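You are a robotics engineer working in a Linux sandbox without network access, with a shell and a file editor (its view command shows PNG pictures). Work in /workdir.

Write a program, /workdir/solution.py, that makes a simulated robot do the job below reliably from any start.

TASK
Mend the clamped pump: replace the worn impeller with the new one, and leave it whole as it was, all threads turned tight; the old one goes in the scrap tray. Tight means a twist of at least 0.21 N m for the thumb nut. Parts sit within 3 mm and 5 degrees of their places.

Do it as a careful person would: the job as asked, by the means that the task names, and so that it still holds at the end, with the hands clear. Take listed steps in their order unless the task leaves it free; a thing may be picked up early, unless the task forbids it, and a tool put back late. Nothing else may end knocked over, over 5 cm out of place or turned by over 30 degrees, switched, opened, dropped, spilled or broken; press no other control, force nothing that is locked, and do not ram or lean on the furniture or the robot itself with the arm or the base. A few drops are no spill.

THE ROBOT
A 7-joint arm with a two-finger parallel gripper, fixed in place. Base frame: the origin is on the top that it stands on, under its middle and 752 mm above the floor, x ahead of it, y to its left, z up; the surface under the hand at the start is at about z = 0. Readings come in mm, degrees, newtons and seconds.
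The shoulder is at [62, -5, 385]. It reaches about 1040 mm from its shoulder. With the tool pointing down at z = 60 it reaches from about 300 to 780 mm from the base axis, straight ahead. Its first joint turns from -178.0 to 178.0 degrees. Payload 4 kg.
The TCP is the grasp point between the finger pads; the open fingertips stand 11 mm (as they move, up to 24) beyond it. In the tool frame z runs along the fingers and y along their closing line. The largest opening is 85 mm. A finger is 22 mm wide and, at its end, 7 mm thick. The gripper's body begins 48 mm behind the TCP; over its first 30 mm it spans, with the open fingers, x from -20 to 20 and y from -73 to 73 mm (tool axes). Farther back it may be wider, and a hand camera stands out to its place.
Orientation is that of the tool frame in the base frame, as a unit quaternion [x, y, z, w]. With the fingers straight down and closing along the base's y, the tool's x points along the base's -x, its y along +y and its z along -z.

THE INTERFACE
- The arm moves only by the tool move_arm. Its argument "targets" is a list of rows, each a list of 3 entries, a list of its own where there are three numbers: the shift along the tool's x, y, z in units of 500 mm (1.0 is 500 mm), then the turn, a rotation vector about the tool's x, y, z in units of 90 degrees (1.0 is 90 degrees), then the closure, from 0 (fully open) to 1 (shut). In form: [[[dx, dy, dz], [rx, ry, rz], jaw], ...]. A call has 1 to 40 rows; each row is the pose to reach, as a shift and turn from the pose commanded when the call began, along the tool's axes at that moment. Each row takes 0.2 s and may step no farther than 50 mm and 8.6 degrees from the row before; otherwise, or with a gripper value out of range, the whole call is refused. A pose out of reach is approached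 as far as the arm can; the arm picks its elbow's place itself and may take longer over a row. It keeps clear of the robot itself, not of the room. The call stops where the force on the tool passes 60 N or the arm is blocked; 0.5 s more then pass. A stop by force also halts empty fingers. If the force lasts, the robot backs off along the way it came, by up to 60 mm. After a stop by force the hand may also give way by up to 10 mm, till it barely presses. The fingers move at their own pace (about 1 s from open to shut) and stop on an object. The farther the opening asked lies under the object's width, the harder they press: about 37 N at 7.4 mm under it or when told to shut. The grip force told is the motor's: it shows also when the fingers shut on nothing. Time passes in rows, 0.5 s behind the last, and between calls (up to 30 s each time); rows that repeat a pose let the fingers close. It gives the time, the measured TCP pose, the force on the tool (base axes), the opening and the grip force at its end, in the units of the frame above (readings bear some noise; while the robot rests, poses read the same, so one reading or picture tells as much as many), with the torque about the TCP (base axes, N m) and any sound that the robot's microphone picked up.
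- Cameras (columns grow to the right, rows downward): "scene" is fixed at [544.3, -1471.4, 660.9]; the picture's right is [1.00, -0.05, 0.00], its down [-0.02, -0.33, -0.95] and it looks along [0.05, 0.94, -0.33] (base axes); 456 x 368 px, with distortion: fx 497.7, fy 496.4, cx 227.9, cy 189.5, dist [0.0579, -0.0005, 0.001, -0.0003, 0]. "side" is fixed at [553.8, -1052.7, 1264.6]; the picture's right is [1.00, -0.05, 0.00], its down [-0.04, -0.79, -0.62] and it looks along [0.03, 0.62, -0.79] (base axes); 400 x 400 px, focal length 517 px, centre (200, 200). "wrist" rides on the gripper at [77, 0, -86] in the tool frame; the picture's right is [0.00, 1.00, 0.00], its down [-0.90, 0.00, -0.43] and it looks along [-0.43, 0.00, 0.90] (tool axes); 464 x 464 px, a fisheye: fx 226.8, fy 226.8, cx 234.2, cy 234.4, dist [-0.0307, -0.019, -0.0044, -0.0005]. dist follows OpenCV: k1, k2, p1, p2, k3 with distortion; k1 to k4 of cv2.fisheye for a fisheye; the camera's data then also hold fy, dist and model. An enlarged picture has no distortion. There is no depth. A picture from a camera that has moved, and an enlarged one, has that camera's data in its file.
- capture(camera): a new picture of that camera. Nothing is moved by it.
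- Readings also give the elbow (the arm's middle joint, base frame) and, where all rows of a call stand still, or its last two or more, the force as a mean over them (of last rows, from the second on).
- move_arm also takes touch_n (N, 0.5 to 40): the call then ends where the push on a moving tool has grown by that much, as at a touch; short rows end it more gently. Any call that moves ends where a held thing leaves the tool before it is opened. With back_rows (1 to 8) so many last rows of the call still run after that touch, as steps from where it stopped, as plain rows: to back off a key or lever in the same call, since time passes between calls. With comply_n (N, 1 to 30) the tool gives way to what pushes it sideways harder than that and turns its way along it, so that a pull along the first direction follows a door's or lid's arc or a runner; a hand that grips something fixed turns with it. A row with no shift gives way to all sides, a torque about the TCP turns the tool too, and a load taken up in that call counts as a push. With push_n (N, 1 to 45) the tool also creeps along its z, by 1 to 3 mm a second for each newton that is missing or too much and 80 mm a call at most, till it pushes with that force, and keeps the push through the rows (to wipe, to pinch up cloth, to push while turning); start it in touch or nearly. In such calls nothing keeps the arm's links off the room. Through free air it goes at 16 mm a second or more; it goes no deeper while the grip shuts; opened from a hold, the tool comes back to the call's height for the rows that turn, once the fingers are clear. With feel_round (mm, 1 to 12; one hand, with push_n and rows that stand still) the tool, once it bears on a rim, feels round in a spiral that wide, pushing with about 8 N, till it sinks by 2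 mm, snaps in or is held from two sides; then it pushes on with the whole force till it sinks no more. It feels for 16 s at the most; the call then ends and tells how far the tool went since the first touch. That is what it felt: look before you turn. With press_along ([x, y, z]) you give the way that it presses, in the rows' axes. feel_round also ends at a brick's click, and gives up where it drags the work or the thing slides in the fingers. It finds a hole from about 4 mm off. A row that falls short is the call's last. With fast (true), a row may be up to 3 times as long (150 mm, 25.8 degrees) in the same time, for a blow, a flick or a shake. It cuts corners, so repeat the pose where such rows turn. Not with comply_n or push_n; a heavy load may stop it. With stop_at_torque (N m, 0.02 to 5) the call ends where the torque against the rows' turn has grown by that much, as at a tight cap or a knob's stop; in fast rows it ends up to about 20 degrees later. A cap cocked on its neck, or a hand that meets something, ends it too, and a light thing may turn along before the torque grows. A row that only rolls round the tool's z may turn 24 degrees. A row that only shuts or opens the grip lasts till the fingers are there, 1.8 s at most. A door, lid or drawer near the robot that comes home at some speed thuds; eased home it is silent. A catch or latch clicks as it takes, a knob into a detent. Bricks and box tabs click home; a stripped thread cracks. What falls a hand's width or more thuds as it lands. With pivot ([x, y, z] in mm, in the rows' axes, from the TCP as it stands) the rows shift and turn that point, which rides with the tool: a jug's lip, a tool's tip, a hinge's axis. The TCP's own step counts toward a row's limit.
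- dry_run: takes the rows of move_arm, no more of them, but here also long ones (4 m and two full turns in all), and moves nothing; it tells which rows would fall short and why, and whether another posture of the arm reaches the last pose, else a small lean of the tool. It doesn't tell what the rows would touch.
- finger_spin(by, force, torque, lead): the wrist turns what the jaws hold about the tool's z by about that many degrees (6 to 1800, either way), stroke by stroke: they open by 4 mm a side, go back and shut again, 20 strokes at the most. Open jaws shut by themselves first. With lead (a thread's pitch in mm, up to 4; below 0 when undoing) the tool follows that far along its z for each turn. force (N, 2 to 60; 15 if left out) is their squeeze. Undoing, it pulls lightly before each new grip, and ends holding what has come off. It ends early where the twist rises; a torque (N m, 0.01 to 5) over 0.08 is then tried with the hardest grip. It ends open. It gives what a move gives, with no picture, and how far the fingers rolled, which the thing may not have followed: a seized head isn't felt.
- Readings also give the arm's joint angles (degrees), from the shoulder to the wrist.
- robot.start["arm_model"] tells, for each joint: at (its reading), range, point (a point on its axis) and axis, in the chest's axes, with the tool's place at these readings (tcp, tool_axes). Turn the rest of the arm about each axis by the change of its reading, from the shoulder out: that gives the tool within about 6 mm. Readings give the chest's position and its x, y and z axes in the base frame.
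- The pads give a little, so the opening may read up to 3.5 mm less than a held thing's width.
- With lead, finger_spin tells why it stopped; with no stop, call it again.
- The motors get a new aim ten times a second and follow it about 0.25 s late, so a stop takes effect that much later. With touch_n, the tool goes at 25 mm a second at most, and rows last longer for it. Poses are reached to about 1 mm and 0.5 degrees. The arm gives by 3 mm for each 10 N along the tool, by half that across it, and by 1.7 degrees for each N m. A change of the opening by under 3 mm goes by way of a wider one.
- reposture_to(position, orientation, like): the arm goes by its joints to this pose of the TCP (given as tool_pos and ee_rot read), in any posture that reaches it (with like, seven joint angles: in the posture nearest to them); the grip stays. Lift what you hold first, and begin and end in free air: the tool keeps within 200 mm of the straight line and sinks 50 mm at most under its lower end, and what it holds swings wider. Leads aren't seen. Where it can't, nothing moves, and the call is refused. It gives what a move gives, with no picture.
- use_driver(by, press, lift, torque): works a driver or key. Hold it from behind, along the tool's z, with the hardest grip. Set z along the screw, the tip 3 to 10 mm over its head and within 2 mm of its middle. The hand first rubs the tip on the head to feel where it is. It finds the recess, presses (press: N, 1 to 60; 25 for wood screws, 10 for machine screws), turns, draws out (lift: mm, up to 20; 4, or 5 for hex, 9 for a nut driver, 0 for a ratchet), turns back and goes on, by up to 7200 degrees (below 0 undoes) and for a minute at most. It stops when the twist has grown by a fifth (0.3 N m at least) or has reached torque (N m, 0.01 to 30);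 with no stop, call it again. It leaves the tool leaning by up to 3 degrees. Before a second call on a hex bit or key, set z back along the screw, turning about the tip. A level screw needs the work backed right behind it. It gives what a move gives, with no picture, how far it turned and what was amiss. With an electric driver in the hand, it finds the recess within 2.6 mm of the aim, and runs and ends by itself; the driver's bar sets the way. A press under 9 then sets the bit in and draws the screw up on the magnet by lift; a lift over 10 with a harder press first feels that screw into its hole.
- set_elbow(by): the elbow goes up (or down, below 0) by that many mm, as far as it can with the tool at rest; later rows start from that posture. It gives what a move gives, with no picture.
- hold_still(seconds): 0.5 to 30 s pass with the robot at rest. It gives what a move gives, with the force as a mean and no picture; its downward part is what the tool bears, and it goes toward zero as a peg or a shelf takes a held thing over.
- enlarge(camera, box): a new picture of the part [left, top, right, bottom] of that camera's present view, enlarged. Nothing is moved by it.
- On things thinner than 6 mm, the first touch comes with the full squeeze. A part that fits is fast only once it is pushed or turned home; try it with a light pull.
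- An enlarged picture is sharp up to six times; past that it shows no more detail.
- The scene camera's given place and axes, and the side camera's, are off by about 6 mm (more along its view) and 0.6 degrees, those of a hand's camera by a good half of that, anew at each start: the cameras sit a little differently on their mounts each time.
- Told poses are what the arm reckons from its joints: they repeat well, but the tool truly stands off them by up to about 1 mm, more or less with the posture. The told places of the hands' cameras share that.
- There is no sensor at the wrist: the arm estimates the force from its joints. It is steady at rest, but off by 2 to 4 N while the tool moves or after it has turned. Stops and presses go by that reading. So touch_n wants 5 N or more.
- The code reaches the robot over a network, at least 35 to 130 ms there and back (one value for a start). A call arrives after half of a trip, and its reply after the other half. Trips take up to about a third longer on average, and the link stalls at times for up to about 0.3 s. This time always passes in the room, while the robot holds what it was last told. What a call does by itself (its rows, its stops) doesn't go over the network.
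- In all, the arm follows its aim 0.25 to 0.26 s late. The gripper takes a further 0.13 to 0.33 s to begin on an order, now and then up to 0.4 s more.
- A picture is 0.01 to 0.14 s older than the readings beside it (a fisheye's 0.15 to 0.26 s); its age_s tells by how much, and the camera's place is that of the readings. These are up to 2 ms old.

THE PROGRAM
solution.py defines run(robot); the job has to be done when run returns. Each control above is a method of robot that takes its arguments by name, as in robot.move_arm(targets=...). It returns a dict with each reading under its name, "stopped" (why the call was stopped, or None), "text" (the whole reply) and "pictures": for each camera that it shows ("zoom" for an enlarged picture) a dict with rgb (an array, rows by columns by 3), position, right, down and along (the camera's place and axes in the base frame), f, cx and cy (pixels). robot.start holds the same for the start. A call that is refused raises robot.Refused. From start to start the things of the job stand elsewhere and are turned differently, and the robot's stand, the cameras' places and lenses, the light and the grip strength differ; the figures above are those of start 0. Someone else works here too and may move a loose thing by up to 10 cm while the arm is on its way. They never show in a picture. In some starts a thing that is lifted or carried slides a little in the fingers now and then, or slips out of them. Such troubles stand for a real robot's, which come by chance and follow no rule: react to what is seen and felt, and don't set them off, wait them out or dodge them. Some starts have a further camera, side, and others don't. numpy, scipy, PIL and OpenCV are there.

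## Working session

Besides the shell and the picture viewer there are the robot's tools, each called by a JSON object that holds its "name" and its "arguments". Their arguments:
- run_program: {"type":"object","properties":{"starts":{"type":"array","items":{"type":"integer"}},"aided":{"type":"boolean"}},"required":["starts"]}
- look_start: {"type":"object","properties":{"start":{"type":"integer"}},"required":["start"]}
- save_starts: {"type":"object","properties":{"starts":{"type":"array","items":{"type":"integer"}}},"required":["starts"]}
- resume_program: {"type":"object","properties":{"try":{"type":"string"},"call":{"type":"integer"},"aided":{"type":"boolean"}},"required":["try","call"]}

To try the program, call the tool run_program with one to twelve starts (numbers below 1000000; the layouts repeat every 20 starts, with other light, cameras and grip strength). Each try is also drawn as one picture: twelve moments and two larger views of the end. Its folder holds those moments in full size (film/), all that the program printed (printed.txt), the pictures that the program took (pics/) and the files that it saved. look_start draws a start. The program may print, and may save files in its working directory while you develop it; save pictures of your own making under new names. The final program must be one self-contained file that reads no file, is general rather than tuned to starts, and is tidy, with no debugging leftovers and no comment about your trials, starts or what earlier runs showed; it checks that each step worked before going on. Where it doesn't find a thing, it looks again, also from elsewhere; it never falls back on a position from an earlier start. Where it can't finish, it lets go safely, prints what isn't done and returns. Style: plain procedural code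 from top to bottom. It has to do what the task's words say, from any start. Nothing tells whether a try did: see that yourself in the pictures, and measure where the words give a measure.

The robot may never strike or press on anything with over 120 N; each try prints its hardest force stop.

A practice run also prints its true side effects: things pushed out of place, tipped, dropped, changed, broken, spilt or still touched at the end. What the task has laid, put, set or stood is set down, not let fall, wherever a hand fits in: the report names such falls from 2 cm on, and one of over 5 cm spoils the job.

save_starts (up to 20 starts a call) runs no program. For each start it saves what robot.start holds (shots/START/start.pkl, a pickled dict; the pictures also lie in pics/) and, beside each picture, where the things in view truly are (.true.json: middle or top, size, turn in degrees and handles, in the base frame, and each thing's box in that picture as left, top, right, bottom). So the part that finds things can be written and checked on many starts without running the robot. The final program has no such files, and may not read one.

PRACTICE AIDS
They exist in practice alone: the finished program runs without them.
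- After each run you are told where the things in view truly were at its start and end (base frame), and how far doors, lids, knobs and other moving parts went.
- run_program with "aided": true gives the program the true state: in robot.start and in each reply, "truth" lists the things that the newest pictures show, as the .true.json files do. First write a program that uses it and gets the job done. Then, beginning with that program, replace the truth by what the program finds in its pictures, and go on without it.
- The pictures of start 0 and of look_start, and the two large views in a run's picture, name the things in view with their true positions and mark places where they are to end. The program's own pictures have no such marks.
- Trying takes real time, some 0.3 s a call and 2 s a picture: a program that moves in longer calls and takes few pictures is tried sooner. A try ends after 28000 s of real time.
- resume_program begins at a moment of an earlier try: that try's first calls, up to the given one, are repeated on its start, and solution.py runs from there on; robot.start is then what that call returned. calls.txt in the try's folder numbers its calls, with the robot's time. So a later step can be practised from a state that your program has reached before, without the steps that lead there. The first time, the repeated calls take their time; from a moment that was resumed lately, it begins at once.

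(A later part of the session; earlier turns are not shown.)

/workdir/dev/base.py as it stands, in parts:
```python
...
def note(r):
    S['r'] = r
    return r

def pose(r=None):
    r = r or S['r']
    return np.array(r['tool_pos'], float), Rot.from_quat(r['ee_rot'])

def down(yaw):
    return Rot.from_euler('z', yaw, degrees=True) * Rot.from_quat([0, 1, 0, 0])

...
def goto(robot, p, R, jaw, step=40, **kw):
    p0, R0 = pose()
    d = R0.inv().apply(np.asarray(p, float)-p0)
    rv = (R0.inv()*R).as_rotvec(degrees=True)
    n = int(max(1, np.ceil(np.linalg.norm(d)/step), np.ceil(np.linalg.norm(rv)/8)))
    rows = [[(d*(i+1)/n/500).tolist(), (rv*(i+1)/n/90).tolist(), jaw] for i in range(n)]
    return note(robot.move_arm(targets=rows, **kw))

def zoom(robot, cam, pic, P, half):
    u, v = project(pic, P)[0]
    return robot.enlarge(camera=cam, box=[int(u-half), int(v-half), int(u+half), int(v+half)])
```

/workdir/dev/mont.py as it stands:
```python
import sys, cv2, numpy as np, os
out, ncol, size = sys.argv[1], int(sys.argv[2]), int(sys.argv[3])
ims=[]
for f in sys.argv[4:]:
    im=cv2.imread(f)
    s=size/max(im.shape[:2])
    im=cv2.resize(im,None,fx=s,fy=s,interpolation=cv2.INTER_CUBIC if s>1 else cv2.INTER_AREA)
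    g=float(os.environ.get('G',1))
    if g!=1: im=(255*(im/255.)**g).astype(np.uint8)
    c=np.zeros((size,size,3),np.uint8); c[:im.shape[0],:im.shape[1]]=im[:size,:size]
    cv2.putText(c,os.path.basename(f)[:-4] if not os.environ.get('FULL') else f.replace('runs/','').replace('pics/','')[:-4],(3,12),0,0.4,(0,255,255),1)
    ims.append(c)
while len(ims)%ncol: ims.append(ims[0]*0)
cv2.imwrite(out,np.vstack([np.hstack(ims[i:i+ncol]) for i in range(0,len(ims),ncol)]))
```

View /tmp/a.png

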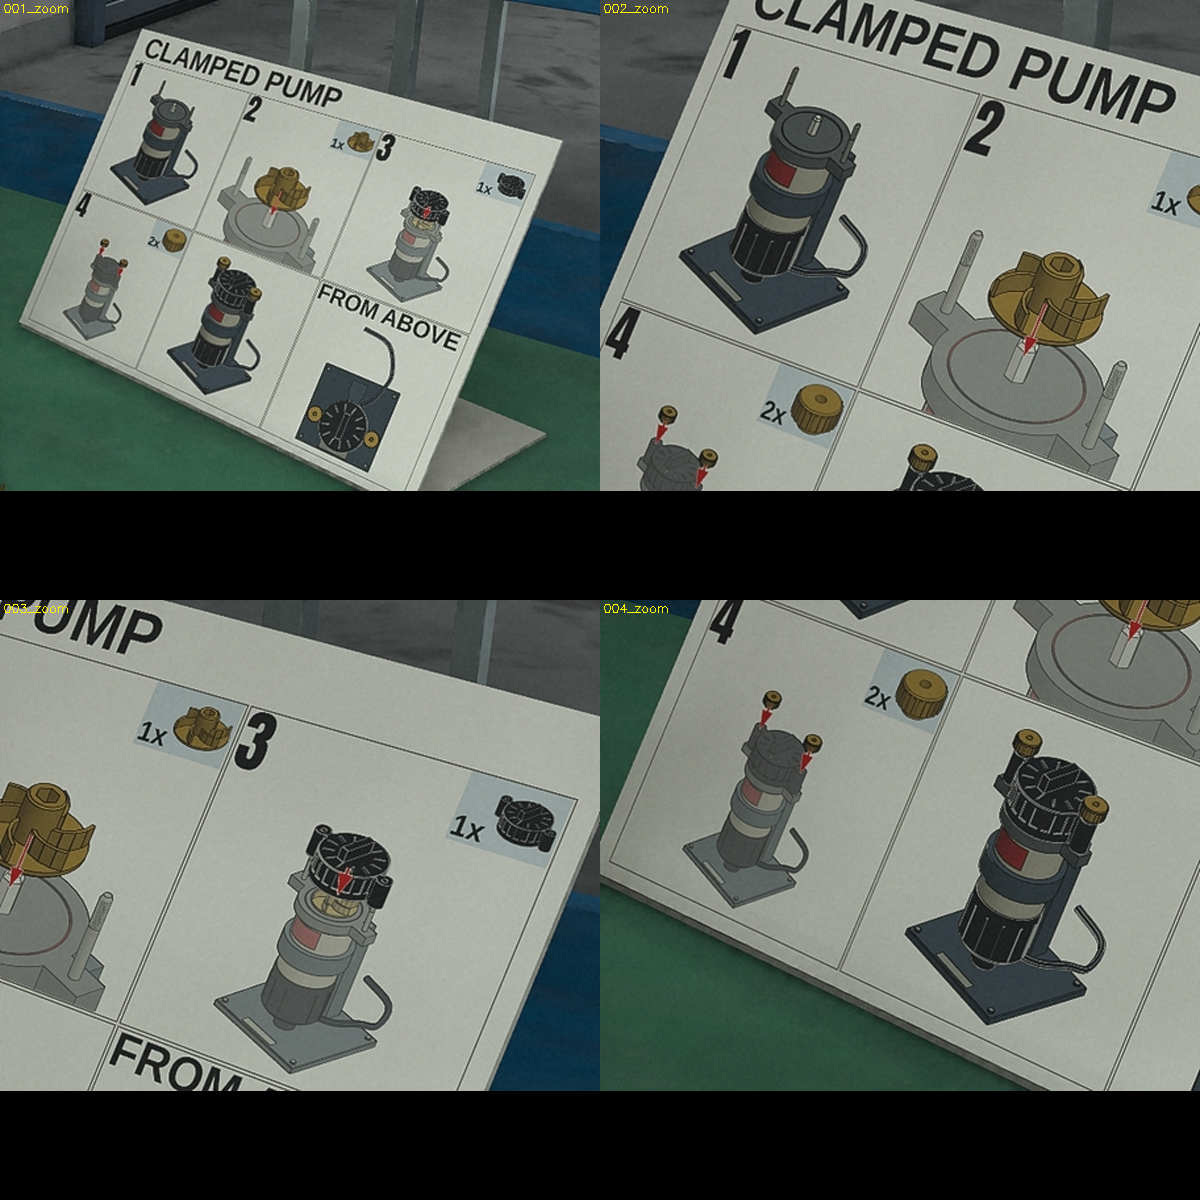

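View /tmp/b.png

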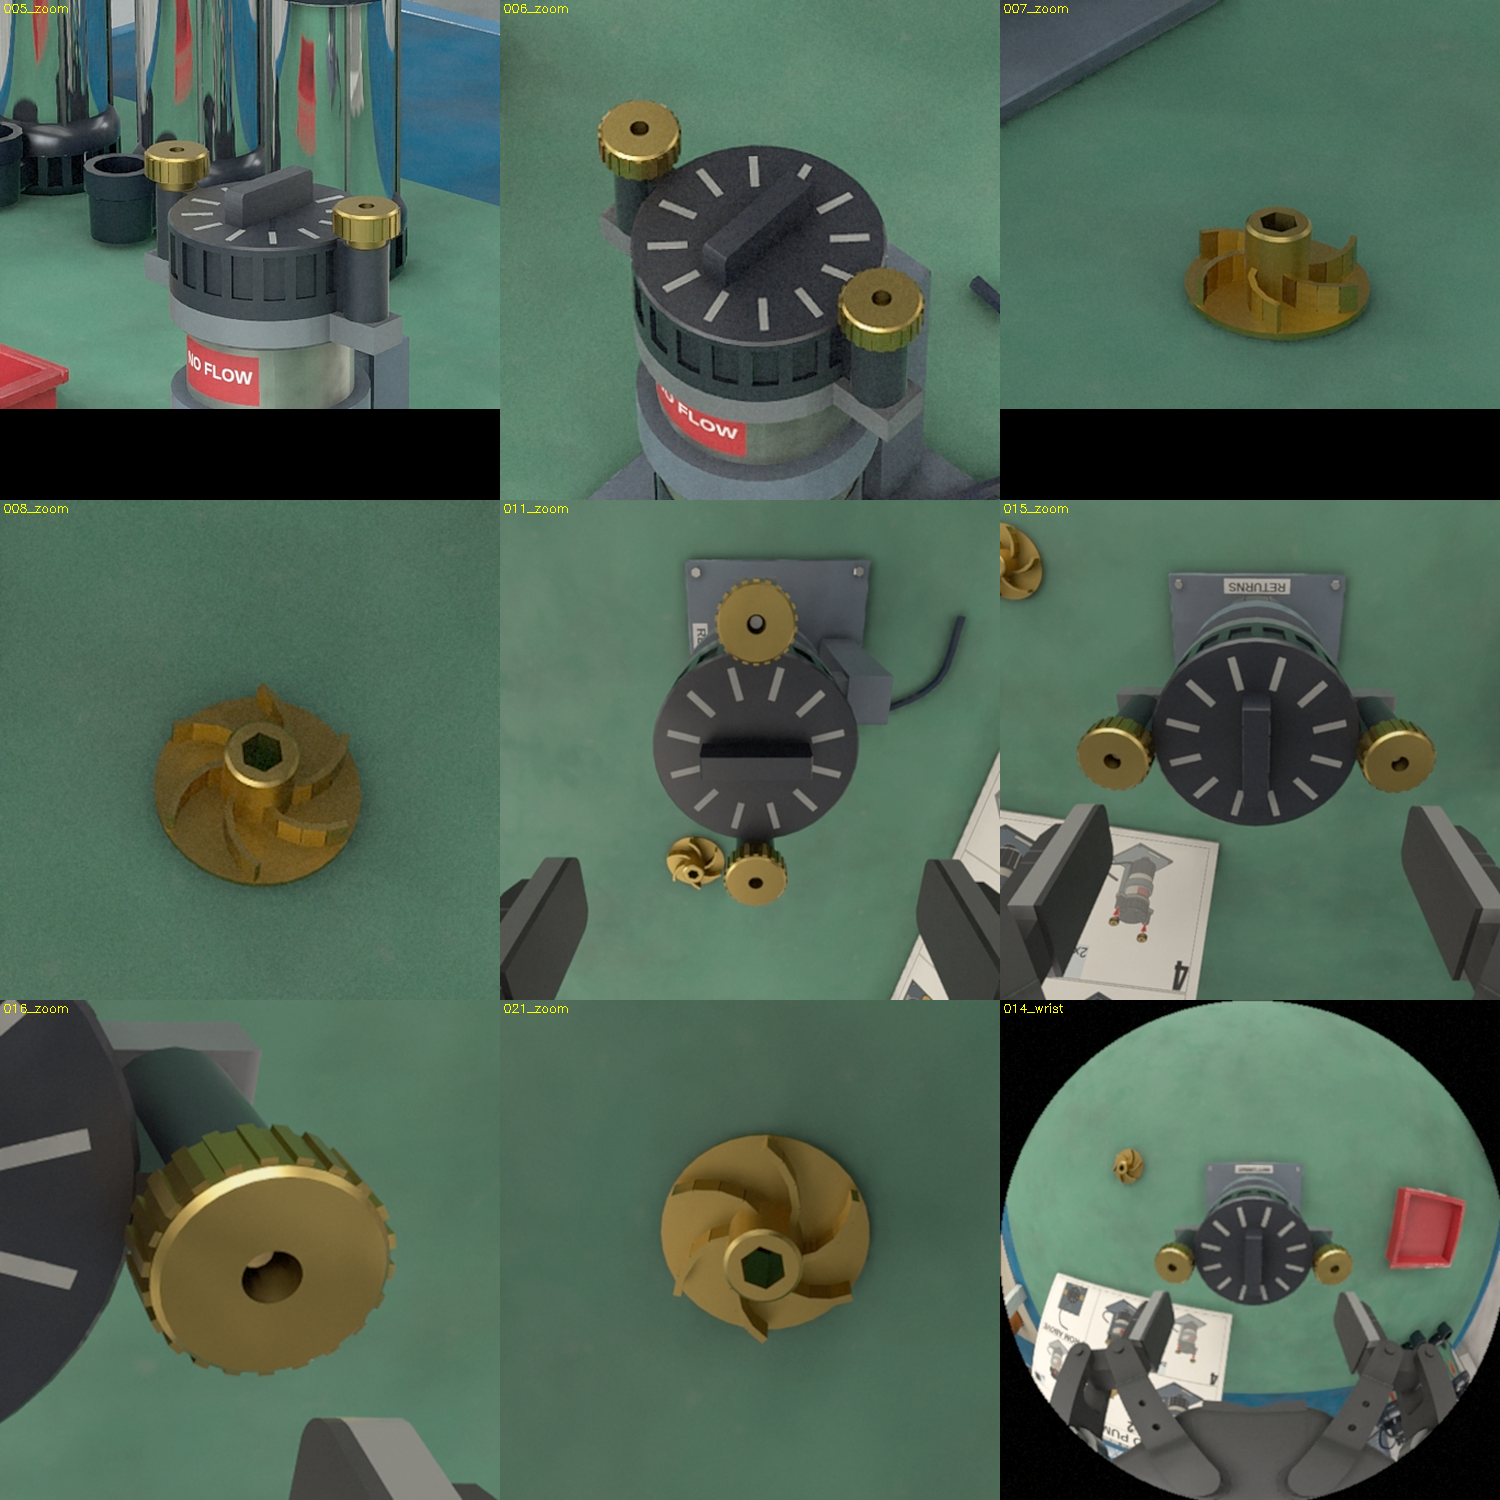

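```bash
cd /workdir; cat >> dev/base.py <<'EOF'

def facing(h):
    return down(h+180)

def show(tag, r):
    print('--', tag, '|', ' | '.join(l for l in r['text'].split('\n') if not l.startswith(('chest','elbow'))))
    return note(r)

def still(robot, jaw, n=1, **kw):
    return note(robot.move_arm(targets=[[[0,0,0],[0,0,0],jaw]]*n, **kw))

def wzoom(robot, P, half):
    pic = robot.capture(camera='wrist')['pictures']['wrist']
    return zoom(robot,'wrist',pic,P,half)
EOF
cat dev/base.py > solution.py; cat >> solution.py <<'EOF'

def run(robot):
    note(robot.start)
    pics = robot.start['pictures']
    c = np.array([484.4,-180.3]); u = np.array([1,-1])/2**.5
    A = c+54.2*u; B = c-54.2*u
    r = show('rep', robot.reposture_to(position=[*c,300], orientation=facing(45).as_quat().tolist(), like=[-23,30,0,90,0,60,68]))
    zoom(robot,'scene',pics['scene'],[*c,400],90)
    wzoom(robot,[*c,205],80)
    show('go', goto(robot,[*c,300],facing(-10),0.5))
    zoom(robot,'scene',pics['scene'],[*c,400],90)
    wzoom(robot,[*c,205],80)
    show('go', goto(robot,[*c,300],facing(-100),0.5))
    zoom(robot,'scene',pics['scene'],[*c,400],90)
    wzoom(robot,[*c,205],80)
    show('go', goto(robot,[*A,270],facing(-45),0.5))
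    show('go', goto(robot,[*A,231],facing(-45),0.5,step=10))
    show('go', goto(robot,[*A,231],facing(-45),0.5))
    show('go', goto(robot,[*A,231],facing(-45),0.5))
    zoom(robot,'scene',pics['scene'],[*A,220],40)
    wzoom(robot,[*A,220],60)
    for k in range(3):
        r = show('spin', robot.finger_spin(by=-1800, lead=-1.0, force=30))
        zoom(robot,'scene',pics['scene'],[*A,220],40)
        z = wzoom(robot,[*A,220],60)
        print(z['truth'])
        if r['finger_gap']<30: break
EOF
```

```text
(no output)
```

{"name": "run_program", "arguments": {"starts": [1], "aided": true}}

```text
start 1: the program ran to its end; ended at 223 s after 31 calls; force stops 0; side effects: rp nut is still touched; picture: runs/003_start1/film.png
truly, at the start (base frame, mm): new impeller middle [676.0, -303.0, 12.0], turned -18.0 degrees; strainer cover middle [484.0, -180.0, 196.0], turned -45.0 degrees; thumb nut middle [446.0, -142.0, 212.0], turned -45.0 degrees; thumb nut middle [523.0, -219.0, 212.0], turned -45.0 degrees; scrap tray top [283.0, 71.0, 4.0], turned -45.0 degrees; submersible pump middle [533.0, 277.0, 140.0], turned -41.0 degrees
truly, at the end (base frame, mm): new impeller middle [676.0, -303.0, 12.0], turned -18.0 degrees; strainer cover middle [484.0, -180.0, 196.0], turned -45.0 degrees; thumb nut middle [446.0, -142.0, 212.0], turned -45.0 degrees; thumb nut middle [522.0, -219.0, 224.0], turned -5.0 degrees; scrap tray top [283.0, 71.0, 4.0], turned -45.0 degrees; leaflet middle [884.0, -103.0, 133.0], turned -57.0 degrees; scrap tray middle [283.0, 71.0, 18.0], turned -45.0 degrees
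.7] | ee_rot: [0.044, 0.999, -0.004, -0.001] | ft_force: [0.7, -2.5, -0.9] | mean force: [0.51, -1.82, -0.52] | wrist_torque: [0.39, 0.31, 0.05] | finger_gap: 41.1 | gripper_force: 0.0 | joint angles: [-52.4, 47.0, -49.7, 86.2, 38.6, 64.8, 169.9] | fingers rolled: -720.0 | strokes: 5
[{'name': 'new impeller', 'centre': [676.0, -303.0, 12.0], 'size': [56.0, 55.0, 24.0], 'yaw': -18.0, 'tilt': 0, 'foot_top_z': [0.0, 24.0]}, {'name': 'strainer cover', 'centre': [484.0, -180.0, 196.0], 'size': [127.0, 86.0, 47.0], 'yaw': -45.0, 'tilt': 0, 'foot_top_z': [172.0, 219.0]}, {'name': 'thumb nut', 'centre': [446.0, -142.0, 212.0], 'size': [28.0, 28.0, 16.0], 'yaw': -45.0, 'tilt': 0, 'foot_top_z': [204.0, 220.0]}, {'name': 'thumb nut', 'centre': [523.0, -219.0, 216.0], 'size': [28.0, 28.0, 16.0], 'yaw': -6.0, 'tilt': 0, 'foot_top_z': [208.0, 224.0]}, {'name': 'scrap tray', 'top': [283.0, 71.0, 4.0], 'size': [148.0, 118.0], 'yaw': -45.0}, {'name': 'leaflet', 'centre': [884.0, -103.0, 133.0], 'size': [420.0, 193.0, 265.0], 'yaw': -57.0, 'tilt': 0, 'foot_top_z': [0.0, 265.0]}, {'name': 'scrap tray', 'centre': [283.0, 71.0, 18.0], 'size': [160.0, 130.0, 35.0], 'yaw': -45.0, 'tilt': 0, 'foot_top_z': [0.0, 35.0]}]
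-- spin | t: 222.3 | tool_pos: [521.6, -219.6, 241.2] | ee_rot: [0.041, 0.999, -0.001, 0.002] | ft_force: [1.0, -0.5, -1.9] | wrist_torque: [0.12, 0.4, 0.05] | finger_gap: 27.6 | gripper_force: 40.0 | joint angles: [-53.9, 47.1, -51.8, 86.2, 39.2, 65.9, 169.9] | fingers rolled: -720.0 | strokes: 5 | stopped: it has come off its thread and is still held
[{'name': 'new impeller', 'centre': [676.0, -303.0, 12.0], 'size': [56.0, 55.0, 24.0], 'yaw': -18.0, 'tilt': 0, 'foot_top_z': [0.0, 24.0]}, {'name': 'strainer cover', 'centre': [484.0, -180.0, 196.0], 'size': [127.0, 86.0, 47.0], 'yaw': -45.0, 'tilt': 0, 'foot_top_z': [172.0, 219.0]}, {'name': 'thumb nut', 'centre': [446.0, -142.0, 212.0], 'size': [28.0, 28.0, 16.0], 'yaw': -45.0, 'tilt': 0, 'foot_top_z': [204.0, 220.0]}, {'name': 'thumb nut', 'centre': [522.0, -219.0, 224.0], 'size': [28.0, 28.0, 16.0], 'yaw': -5.0, 'tilt': 0, 'foot_top_z': [215.0, 232.0]}, {'name': 'scrap tray', 'top': [283.0, 71.0, 4.0], 'size': [148.0, 118.0], 'yaw': -45.0}, {'name': 'leaflet', 'centre': [884.0, -103.0, 133.0], 'size': [420.0, 193.0, 265.0], 'yaw': -57.0, 'tilt': 0, 'foot_top_z': [0.0, 265.0]}, {'name': 'scrap tray', 'centre': [283.0, 71.0, 18.0], 'size': [160.0, 130.0, 35.0], 'yaw': -45.0, 'tilt': 0, 'foot_top_z': [0.0, 35.0]}]
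```

```bash
cd /workdir; grep -v '^\[' runs/003_start1/printed.txt; P=runs/003_start1/pics; G=0.7 python3 dev/mont.py /tmp/b.png 4 420 $P/*_zoom.png
```

```text
-- rep | t: 4.8 | tool_pos: [484.2, -180.7, 299.9] | ee_rot: [0.924, 0.384, 0.0, -0.003] | ft_force: [4.7, -3.4, -6.5] | wrist_torque: [0.4, 1.44, 0.22] | finger_gap: 85.2 | gripper_force: 0.1 | joint angles: [-25.0, 26.5, -2.4, 92.4, 1.0, 61.3, 67.5]
-- go | t: 7.2 | tool_pos: [484.5, -180.4, 300.2] | ee_rot: [0.996, -0.09, 0.001, 0.005] | ft_force: [5.2, -4.9, -4.6] | wrist_torque: [0.65, 1.75, 0.21] | finger_gap: 42.9 | gripper_force: 0.2 | joint angles: [-15.6, 26.1, 10.8, 93.3, -4.9, 60.8, 17.3] | joints allow a turn about the tool's z of: [240.0, -220.0]
-- go | t: 10.6 | tool_pos: [484.4, -179.0, 300.1] | ee_rot: [-0.642, 0.767, 0.001, 0.001] | ft_force: [4.3, -4.3, -3.3] | wrist_torque: [0.68, 1.23, 0.06] | finger_gap: 42.9 | gripper_force: 0.0 | joint angles: [-1.7, 28.1, 32.1, 93.7, -16.5, 63.0, -61.8] | joints allow a turn about the tool's z of: [160.0, -310.0]
-- go | t: 12.9 | tool_pos: [523.0, -219.3, 269.5] | ee_rot: [0.926, -0.379, -0.002, 0.0] | ft_force: [4.6, -4.9, -5.6] | wrist_torque: [0.59, 1.48, 0.29] | finger_gap: 42.9 | gripper_force: 0.1 | joint angles: [-15.3, 34.9, 16.7, 85.0, -10.7, 61.9, -10.2] | joints allow a turn about the tool's z of: [200.0, -240.0]
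-- go | t: 14.3 | tool_pos: [522.8, -218.8, 231.3] | ee_rot: [0.923, -0.384, 0.002, 0.0] | ft_force: [5.5, -4.2, -4.6] | wrist_torque: [0.41, 1.6, 0.19] | finger_gap: 42.9 | gripper_force: 0.0 | joint angles: [-15.6, 37.4, 16.1, 88.4, -11.9, 55.7, -9.9] | joints allow a turn about the tool's z of: [200.0, -240.0]
-- go | t: 15.1 | tool_pos: [523.0, -218.0, 231.1] | ee_rot: [0.923, -0.384, 0.002, 0.0] | ft_force: [5.8, -4.9, -5.2] | wrist_torque: [0.5, 1.63, 0.22] | finger_gap: 42.9 | gripper_force: 0.0 | joint angles: [-15.5, 37.3, 16.1, 88.5, -11.9, 55.6, -10.0] | joints allow a turn about the tool's z of: [200.0, -240.0]
-- go | t: 15.9 | tool_pos: [522.6, -218.8, 231.2] | ee_rot: [0.925, -0.38, -0.003, 0.001] | ft_force: [5.5, -4.2, -5.0] | wrist_torque: [0.38, 1.71, 0.19] | finger_gap: 42.9 | gripper_force: 0.2 | joint angles: [-15.6, 37.7, 16.1, 87.9, -11.6, 56.4, -9.7] | joints allow a turn about the tool's z of: [200.0, -240.0]
-- spin | t: 79.0 | tool_pos: [522.6, -218.9, 233.3] | ee_rot: [0.043, 0.999, -0.006, -0.004] | ft_force: [0.9, -0.7, 0.0] | mean force: [0.64, -1.02, -0.26] | wrist_torque: [0.17, 0.16, -0.08] | finger_gap: 41.1 | gripper_force: 0.1 | joint angles: [-50.5, 45.7, -45.7, 86.3, 35.8, 63.5, 172.0] | fingers rolled: -760.0 | strokes: 5
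-- spin | t: 152.4 | tool_pos: [523.1, -219.0, 234.7] | ee_rot: [0.044, 0.999, -0.004, -0.001] | ft_force: [0.7, -2.5, -0.9] | mean force: [0.51, -1.82, -0.52] | wrist_torque: [0.39, 0.31, 0.05] | finger_gap: 41.1 | gripper_force: 0.0 | joint angles: [-52.4, 47.0, -49.7, 86.2, 38.6, 64.8, 169.9] | fingers rolled: -720.0 | strokes: 5
-- spin | t: 222.3 | tool_pos: [521.6, -219.6, 241.2] | ee_rot: [0.041, 0.999, -0.001, 0.002] | ft_force: [1.0, -0.5, -1.9] | wrist_torque: [0.12, 0.4, 0.05] | finger_gap: 27.6 | gripper_force: 40.0 | joint angles: [-53.9, 47.1, -51.8, 86.2, 39.2, 65.9, 169.9] | fingers rolled: -720.0 | strokes: 5 | stopped: it has come off its thread and is still held
```

View /tmp/b.png

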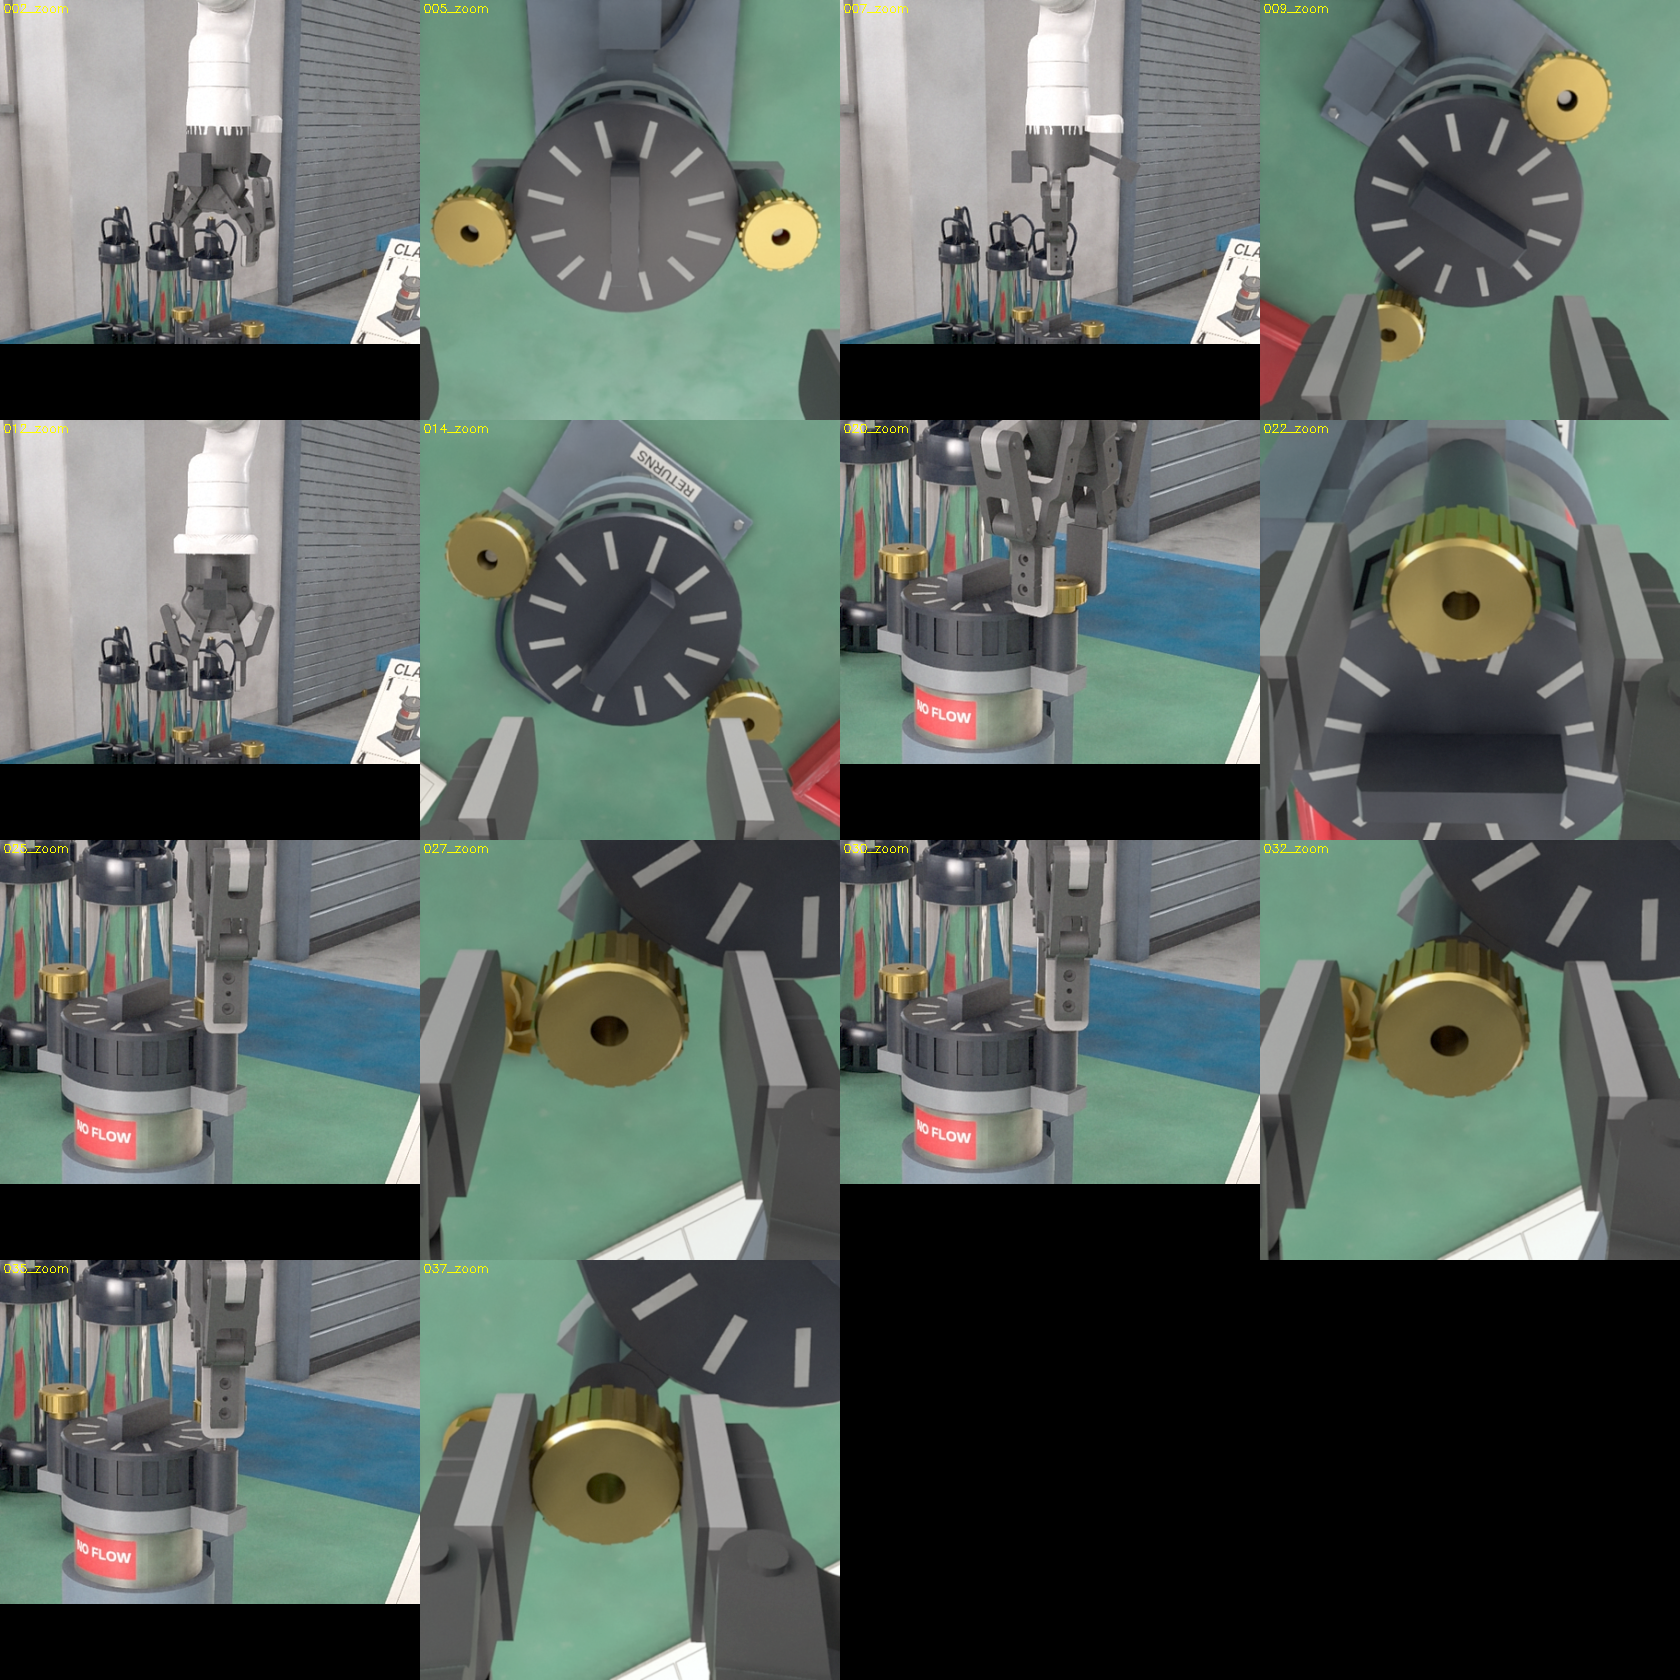

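```bash
cd /workdir; tail -3 runs/003_start1/calls.txt; sed -i "s/not l.startswith(('chest','elbow'))/not l.startswith(('chest','elbow','joints allow'))/" dev/base.py; cat dev/base.py > solution.py; cat >> solution.py <<'EOF'

import time
def run(robot):
    T0=time.time()
    show('st', still(robot,1))
    pics = {'scene':robot.capture(camera='scene')['pictures']['scene']}
    c = np.array([484.4,-180.3]); u = np.array([1,-1])/2**.5
    A = c+54.2*u; B = c-54.2*u
    p,R = pose()
    show('up', goto(robot,[p[0],p[1],275],R,1,step=10))
    show('go', goto(robot,[*A,275],facing(45),1))
    show('go', goto(robot,[*A,265],facing(-45),1))
    for k in range(3): show('st', still(robot,1))
    for k in range(5): show('go', goto(robot,[*A,265],facing(-45),1))
    zoom(robot,'scene',pics['scene'],[*A,220],38)
    wzoom(robot,[*A,230],50)
    show('go', goto(robot,[430,-350,265],facing(-45),1))
    show('go', goto(robot,[430,-350,45],facing(-45),1))
    show('touch', goto(robot,[430,-350,15],facing(-45),1,step=2,touch_n=6))
    show('open', still(robot,0.5))
    p,R = pose()
    show('go', goto(robot,[430,-350,70],facing(-45),0.5))
    print(wzoom(robot,[430,-350,10],40)['truth'])
    show('go', goto(robot,[430,-350,275],facing(-45),0.5))
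    show('rep', robot.reposture_to(position=[*B,290], orientation=facing(-110).as_quat().tolist(), like=[-23,30,0,90,0,60,-90]))
    show('go', goto(robot,[*B,231],facing(-110),0.5,step=10))
    print(time.time()-T0)
    for k in range(4):
        r = show('spin', robot.finger_spin(by=-1800, lead=-1.0, force=30))
        if r['finger_gap']<30: break
    print(time.time()-T0)
    p,R = pose()
    show('up', goto(robot,[p[0],p[1],275],R,1,step=10))
    show('go', goto(robot,[370,-300,265],facing(-45),1))
    show('go', goto(robot,[370,-300,45],facing(-45),1))
    show('touch', goto(robot,[370,-300,15],facing(-45),1,step=2,touch_n=6))
    show('open', still(robot,0.5))
    show('go', goto(robot,[370,-300,275],facing(-45),0.5))
    show('rep', robot.reposture_to(position=[*c,290], orientation=facing(45).as_quat().tolist(), like=[-23,30,0,90,0,60,68]))
    wzoom(robot,[*c,205],85)
    zoom(robot,'scene',pics['scene'],[*c,200],38)
    show('go', goto(robot,[*c,231],facing(45),0.6,step=10))
    show('shut', still(robot,1))
    wzoom(robot,[*c,205],130)
    show('go', goto(robot,[*c,290],facing(45),1,step=4))
    print(wzoom(robot,[*c,240],130)['truth'])
    zoom(robot,'scene',pics['scene'],[*c,220],42)
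    show('go', goto(robot,[340,-130,290],facing(45),1))
    show('go', goto(robot,[340,-130,75],facing(45),1))
    show('touch', goto(robot,[340,-130,45],facing(45),1,step=2,touch_n=6))
    show('open', still(robot,0.5))
    show('go', goto(robot,[340,-130,120],facing(45),0.5))
    print(wzoom(robot,[340,-130,32],85)['truth'])
    show('go', goto(robot,[340,-130,290],facing(45),0.3))
    for h in (45,0,-45,-135):
        show('go', goto(robot,[*c,260],facing(h),0.3))
        print(wzoom(robot,[*c,195],105)['truth'])
        wzoom(robot,[*c,190],40)
    zoom(robot,'scene',pics['scene'],[*c,200],38)
    print(time.time()-T0)
EOF
```

```text
29 222.4 s enlarge
30 222.5 s capture
31 222.6 s enlarge
```

{"name": "resume_program", "arguments": {"try": "003_start1", "call": 31, "aided": true}}

```text
start 1: the program crashed; ended at 467 s after 33 calls; force stops 0; side effects: rp nut is still touched; picture: runs/004_start1/film.png
truly, at the start (base frame, mm): new impeller middle [676.0, -303.0, 12.0], turned -18.0 degrees; strainer cover middle [484.0, -180.0, 196.0], turned -45.0 degrees; thumb nut middle [446.0, -142.0, 212.0], turned -45.0 degrees; thumb nut middle [523.0, -219.0, 212.0], turned -45.0 degrees; scrap tray top [283.0, 71.0, 4.0], turned -45.0 degrees; submersible pump middle [533.0, 277.0, 140.0], turned -41.0 degrees
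truly, at the end (base frame, mm): new impeller middle [676.0, -303.0, 12.0], turned -18.0 degrees; strainer cover middle [484.0, -180.0, 196.0], turned -45.0 degrees; thumb nut middle [430.0, -172.0, 254.0], turned 103.0 degrees; thumb nut middle [430.0, -349.0, 8.0], turned 134.0 degrees; scrap tray top [283.0, 71.0, 4.0], turned -45.0 degrees; scrap tray middle [283.0, 71.0, 18.0], turned -45.0 degrees
| mean force: [-3.44, 5.08, 6.76] | wrist_torque: [-0.6, -1.23, -0.23] | finger_gap: 41.1 | gripper_force: 0.0 | joint angles: [-61.5, 45.3, -67.3, 106.4, 47.8, 62.6, 175.0] | fingers rolled: -720.0 | strokes: 5
-- spin | t: 463.1 | tool_pos: [445.6, -142.4, 240.4] | ee_rot: [-0.17, 0.985, -0.001, 0.003] | ft_force: [-4.4, 6.2, 3.0] | wrist_torque: [-0.66, -1.34, -0.43] | finger_gap: 27.6 | gripper_force: 39.2 | joint angles: [-63.5, 47.9, -72.7, 106.3, 50.9, 66.1, 171.9] | fingers rolled: -720.0 | strokes: 5 | stopped: it has come off its thread and is still held
320.0245895385742
-- up | t: 464.5 | tool_pos: [445.5, -142.5, 276.0] | ee_rot: [-0.17, 0.985, -0.001, 0.003] | ft_force: [-5.0, 5.3, 5.3] | wrist_torque: [-0.53, -1.48, -0.34] | finger_gap: 27.6 | gripper_force: 40.0 | joint angles: [-66.1, 50.0, -81.9, 103.4, 51.8, 75.0, 170.3]
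-- go | t: 466.2 | tool_pos: [430.2, -172.6, 273.4] | ee_rot: [-0.362, 0.932, -0.002, 0.004] | ft_force: [-4.6, 6.0, 6.4] | wrist_torque: [-0.61, -1.67, -0.43] | finger_gap: 27.6 | gripper_force: 39.6 | joint angles: [-62.1, 84.3, -120.4, 104.5, 76.1, 117.3, 175.1] | out of reach, approached as far as the arm can: row 4 (row 4: joint 6, 7 at its end (1 is at the shoulder); short by 13.0 mm and 8.0 degrees)
-- go | t: 467.0 | tool_pos: [429.1, -172.4, 272.2] | ee_rot: [-0.366, 0.931, -0.002, 0.004] | ft_force: [-6.8, 6.3, 7.6] | wrist_torque: [-0.66, -1.99, -0.42] | finger_gap: 27.6 | gripper_force: 39.7 | joint angles: [-62.2, 84.5, -120.4, 104.8, 76.1, 117.3, 175.5] | out of reach, approached as far as the arm can: row 1 (row 1: joint 6, 7 at its end (1 is at the shoulder); short by 21.0 mm and 7.0 degrees)
Traceback (most recent call last):
  File "solution.py", line 96, in run
    show('touch', goto(robot,[370,-300,15],facing(-45),1,step=2,touch_n=6))
                  ~~~~^^^^^^^^^^^^^^^^^^^^^^^^^^^^^^^^^^^^^^^^^^^^^^^^^^^^
  File "solution.py", line 42, in goto
    return note(robot.move_arm(targets=rows, **kw))
                ~~~~~~~~~~~~~~^^^^^^^^^^^^^^^^^^^^
Refused: the rows must be a list of 1 to 40 entries
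```

```bash
cd /workdir; D=$(ls -d runs/* | tail -1); grep -v '^\[' $D/printed.txt | sed 's/tool_pos: //; s/ee_rot: //; s/ft_force/F/; s/wrist_torque/T/; s/finger_gap/gap/; s/gripper_force/gf/; s/joint angles/q/' ; grep '^\[' $D/printed.txt | tail -1;  G=0.7 python3 dev/mont.py /tmp/b.png 5 390 $D/pics/*_zoom.png
```

```text
-- st | t: 223.4 | [521.5, -219.6, 241.1] | [0.041, 0.999, -0.001, 0.002] | F: [0.9, -0.4, -1.4] | mean force: [1.04, -0.48, -1.53] | T: [0.09, 0.38, 0.04] | gap: 27.6 | gf: 39.2 | q: [-53.9, 47.1, -51.8, 86.2, 39.3, 65.9, 169.9]
-- up | t: 224.9 | [521.9, -219.3, 275.7] | [0.041, 0.999, -0.001, 0.002] | F: [0.8, -2.1, -1.2] | T: [0.31, 0.24, -0.01] | gap: 27.6 | gf: 40.3 | q: [-54.3, 44.8, -53.4, 83.5, 37.1, 70.2, 171.6]
-- go | t: 228.9 | [522.9, -217.9, 274.2] | [0.924, 0.383, -0.002, 0.0] | F: [4.0, -4.2, -4.5] | T: [0.54, 1.44, 0.48] | gap: 27.6 | gf: 40.1 | q: [-37.9, 36.1, -21.2, 83.7, 14.0, 62.9, 59.0]
-- go | t: 232.1 | [522.0, -218.9, 264.6] | [0.925, -0.381, 0.001, -0.001] | F: [4.7, -3.3, -4.7] | T: [0.48, 1.57, 0.28] | gap: 27.6 | gf: 39.9 | q: [-24.1, 34.4, 2.5, 85.7, -1.8, 59.8, -17.8]
-- st | t: 232.9 | [522.2, -219.1, 265.1] | [0.925, -0.381, 0.002, -0.001] | F: [5.2, -3.2, -4.8] | mean force: [4.97, -3.32, -4.92] | T: [0.46, 1.64, 0.29] | gap: 27.6 | gf: 39.8 | q: [-24.1, 34.4, 2.4, 85.6, -1.8, 59.8, -17.8]
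-- st | t: 233.7 | [522.2, -219.1, 265.0] | [0.925, -0.381, 0.001, -0.001] | F: [4.9, -3.4, -4.8] | mean force: [5.06, -3.37, -4.69] | T: [0.5, 1.6, 0.29] | gap: 27.6 | gf: 39.7 | q: [-24.1, 34.4, 2.4, 85.6, -1.8, 59.8, -17.8]
-- st | t: 234.5 | [522.2, -219.1, 265.0] | [0.925, -0.381, 0.001, -0.001] | F: [4.8, -3.1, -5.1] | mean force: [4.86, -3.15, -5.02] | T: [0.46, 1.57, 0.29] | gap: 27.6 | gf: 40.2 | q: [-24.1, 34.4, 2.4, 85.6, -1.8, 59.8, -17.8]
-- go | t: 235.3 | [523.3, -219.0, 264.9] | [0.923, -0.385, 0.001, -0.001] | F: [5.2, -4.4, -6.0] | T: [0.64, 1.6, 0.28] | gap: 27.6 | gf: 39.9 | q: [-24.0, 34.5, 2.6, 85.4, -1.9, 59.9, -18.3]
-- go | t: 236.2 | [522.6, -218.0, 265.6] | [0.924, -0.381, -0.002, 0.0] | F: [4.5, -5.5, -6.5] | T: [0.79, 1.45, 0.31] | gap: 27.6 | gf: 39.9 | q: [-23.8, 34.6, 2.5, 85.0, -1.7, 60.6, -18.0]
-- go | t: 237.0 | [522.1, -218.6, 264.6] | [0.923, -0.385, 0.002, -0.001] | F: [4.0, -4.5, -5.3] | T: [0.62, 1.43, 0.33] | gap: 27.6 | gf: 39.6 | q: [-24.0, 34.4, 2.6, 85.7, -1.9, 59.7, -18.3]
-- go | t: 237.8 | [523.3, -218.8, 265.0] | [0.925, -0.381, -0.002, 0.0] | F: [5.0, -4.6, -5.0] | T: [0.63, 1.61, 0.24] | gap: 27.6 | gf: 39.5 | q: [-23.9, 34.8, 2.5, 84.9, -1.7, 60.6, -18.0]
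-- go | t: 238.6 | [522.8, -218.6, 264.6] | [0.925, -0.381, 0.003, 0.003] | F: [5.9, -4.9, -4.7] | T: [0.63, 1.71, 0.21] | gap: 27.6 | gf: 40.2 | q: [-23.6, 34.4, 2.7, 85.8, -1.4, 59.5, -18.3]
-- go | t: 240.5 | [429.3, -349.5, 265.7] | [0.924, -0.383, -0.002, -0.001] | F: [6.0, -4.4, -4.2] | T: [0.5, 1.63, 0.29] | gap: 27.6 | gf: 40.3 | q: [-42.2, 34.4, 2.3, 85.6, -1.5, 60.4, -0.2]
-- go | t: 242.3 | [430.0, -349.8, 43.9] | [0.923, -0.384, -0.001, 0.001] | F: [5.0, -5.7, -5.0] | T: [0.7, 1.44, 0.28] | gap: 27.6 | gf: 40.0 | q: [-42.2, 55.5, 2.1, 93.5, -3.1, 31.0, 0.9]
-- touch | t: 245.4 | [429.8, -350.0, 26.0] | [0.923, -0.384, -0.001, 0.001] | F: [-0.7, 2.1, 0.1] | T: [-0.22, 0.09, -0.01] | gap: 27.6 | gf: 39.5 | q: [-42.3, 57.6, 2.0, 93.1, -3.3, 29.3, 1.0] | stopped in row 13: the force on the tool changed by as much as was asked; the commanded pose now lies on the row's line, as far along as the tool got
-- open | t: 246.6 | [430.3, -350.3, 26.0] | [0.923, -0.384, -0.001, 0.001] | F: [0.1, 2.4, 0.1] | mean force: [-0.36, 2.54, 0.18] | T: [-0.32, 0.05, -0.07] | gap: 42.0 | gf: 0.1 | q: [-42.2, 57.7, 2.0, 93.0, -3.3, 29.4, 1.0]
-- go | t: 247.6 | [428.8, -349.2, 69.7] | [0.923, -0.384, 0.003, -0.001] | F: [0.7, 2.5, -0.8] | T: [-0.34, 0.26, -0.06] | gap: 42.0 | gf: 0.1 | q: [-42.5, 52.3, 2.0, 94.3, -3.2, 33.1, 1.2]
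-- go | t: 249.8 | [430.9, -351.4, 275.9] | [0.925, -0.38, 0.0, 0.001] | F: [1.1, 1.6, 0.2] | T: [-0.22, 0.27, 0.0] | gap: 42.0 | gf: 0.0 | q: [-41.5, 33.7, 3.4, 84.7, -2.1, 61.6, 0.6]
-- rep | t: 255.3 | [445.8, -141.9, 290.1] | [-0.576, 0.818, -0.001, 0.001] | F: [-0.2, 3.1, 1.5] | T: [-0.34, -0.09, -0.15] | gap: 42.0 | gf: 0.0 | q: [-26.5, 21.4, -8.2, 103.3, 3.7, 55.4, -92.9]
-- go | t: 257.1 | [445.8, -141.6, 230.7] | [-0.572, 0.82, 0.002, -0.003] | F: [0.2, 3.5, 1.9] | T: [-0.3, -0.12, 0.01] | gap: 42.0 | gf: 0.1 | q: [-25.2, 27.1, -6.8, 107.7, 4.4, 45.9, -94.1]
49.8908748626709
-- spin | t: 322.1 | [445.8, -142.5, 232.7] | [-0.171, 0.985, -0.005, -0.003] | F: [-4.5, 4.7, 6.5] | mean force: [-4.08, 4.34, 5.84] | T: [-0.48, -1.36, -0.4] | gap: 41.1 | gf: 0.1 | q: [-62.1, 47.9, -70.8, 106.5, 51.3, 65.4, 171.6] | fingers rolled: -850.0 | strokes: 5
-- spin | t: 393.7 | [446.1, -142.8, 234.2] | [-0.172, 0.985, -0.001, -0.001] | F: [-3.3, 5.4, 6.9] | mean force: [-3.44, 5.08, 6.76] | T: [-0.6, -1.23, -0.23] | gap: 41.1 | gf: 0.0 | q: [-61.5, 45.3, -67.3, 106.4, 47.8, 62.6, 175.0] | fingers rolled: -720.0 | strokes: 5
-- spin | t: 463.1 | [445.6, -142.4, 240.4] | [-0.17, 0.985, -0.001, 0.003] | F: [-4.4, 6.2, 3.0] | T: [-0.66, -1.34, -0.43] | gap: 27.6 | gf: 39.2 | q: [-63.5, 47.9, -72.7, 106.3, 50.9, 66.1, 171.9] | fingers rolled: -720.0 | strokes: 5 | stopped: it has come off its thread and is still held
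320.0245895385742
-- up | t: 464.5 | [445.5, -142.5, 276.0] | [-0.17, 0.985, -0.001, 0.003] | F: [-5.0, 5.3, 5.3] | T: [-0.53, -1.48, -0.34] | gap: 27.6 | gf: 40.0 | q: [-66.1, 50.0, -81.9, 103.4, 51.8, 75.0, 170.3]
-- go | t: 466.2 | [430.2, -172.6, 273.4] | [-0.362, 0.932, -0.002, 0.004] | F: [-4.6, 6.0, 6.4] | T: [-0.61, -1.67, -0.43] | gap: 27.6 | gf: 39.6 | q: [-62.1, 84.3, -120.4, 104.5, 76.1, 117.3, 175.1] | out of reach, approached as far as the arm can: row 4 (row 4: joint 6, 7 at its end (1 is at the shoulder); short by 13.0 mm and 8.0 degrees)
-- go | t: 467.0 | [429.1, -172.4, 272.2] | [-0.366, 0.931, -0.002, 0.004] | F: [-6.8, 6.3, 7.6] | T: [-0.66, -1.99, -0.42] | gap: 27.6 | gf: 39.7 | q: [-62.2, 84.5, -120.4, 104.8, 76.1, 117.3, 175.5] | out of reach, approached as far as the arm can: row 1 (row 1: joint 6, 7 at its end (1 is at the shoulder); short by 21.0 mm and 7.0 degrees)
Traceback (most recent call last):
  File "solution.py", line 96, in run
    show('touch', goto(robot,[370,-300,15],facing(-45),1,step=2,touch_n=6))
                  ~~~~^^^^^^^^^^^^^^^^^^^^^^^^^^^^^^^^^^^^^^^^^^^^^^^^^^^^
  File "solution.py", line 42, in goto
    return note(robot.move_arm(targets=rows, **kw))
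                ~~~~~~~~~~~~~~^^^^^^^^^^^^^^^^^^^^
Refused: the rows must be a list of 1 to 40 entries
[{'name': 'new impeller', 'centre': [676.0, -303.0, 12.0], 'size': [56.0, 55.0, 24.0], 'yaw': -18.0, 'tilt': 0, 'foot_top_z': [0.0, 24.0]}, {'name': 'strainer cover', 'centre': [484.0, -180.0, 196.0], 'size': [127.0, 86.0, 47.0], 'yaw': -45.0, 'tilt': 0, 'foot_top_z': [172.0, 219.0]}, {'name': 'thumb nut', 'centre': [446.0, -142.0, 212.0], 'size': [28.0, 28.0, 16.0], 'yaw': -45.0, 'tilt': 0, 'foot_top_z': [204.0, 220.0]}, {'name': 'thumb nut', 'centre': [430.0, -349.0, 8.0], 'size': [28.0, 28.0, 16.0], 'yaw': 134.0, 'tilt': 0, 'foot_top_z': [0.0, 16.0]}, {'name': 'scrap tray', 'top': [283.0, 71.0, 4.0], 'size': [148.0, 118.0], 'yaw': -45.0}, {'name': 'scrap tray', 'centre': [283.0, 71.0, 18.0], 'size': [160.0, 130.0, 35.0], 'yaw': -45.0, 'tilt': 0, 'foot_top_z': [0.0, 35.0]}]
```

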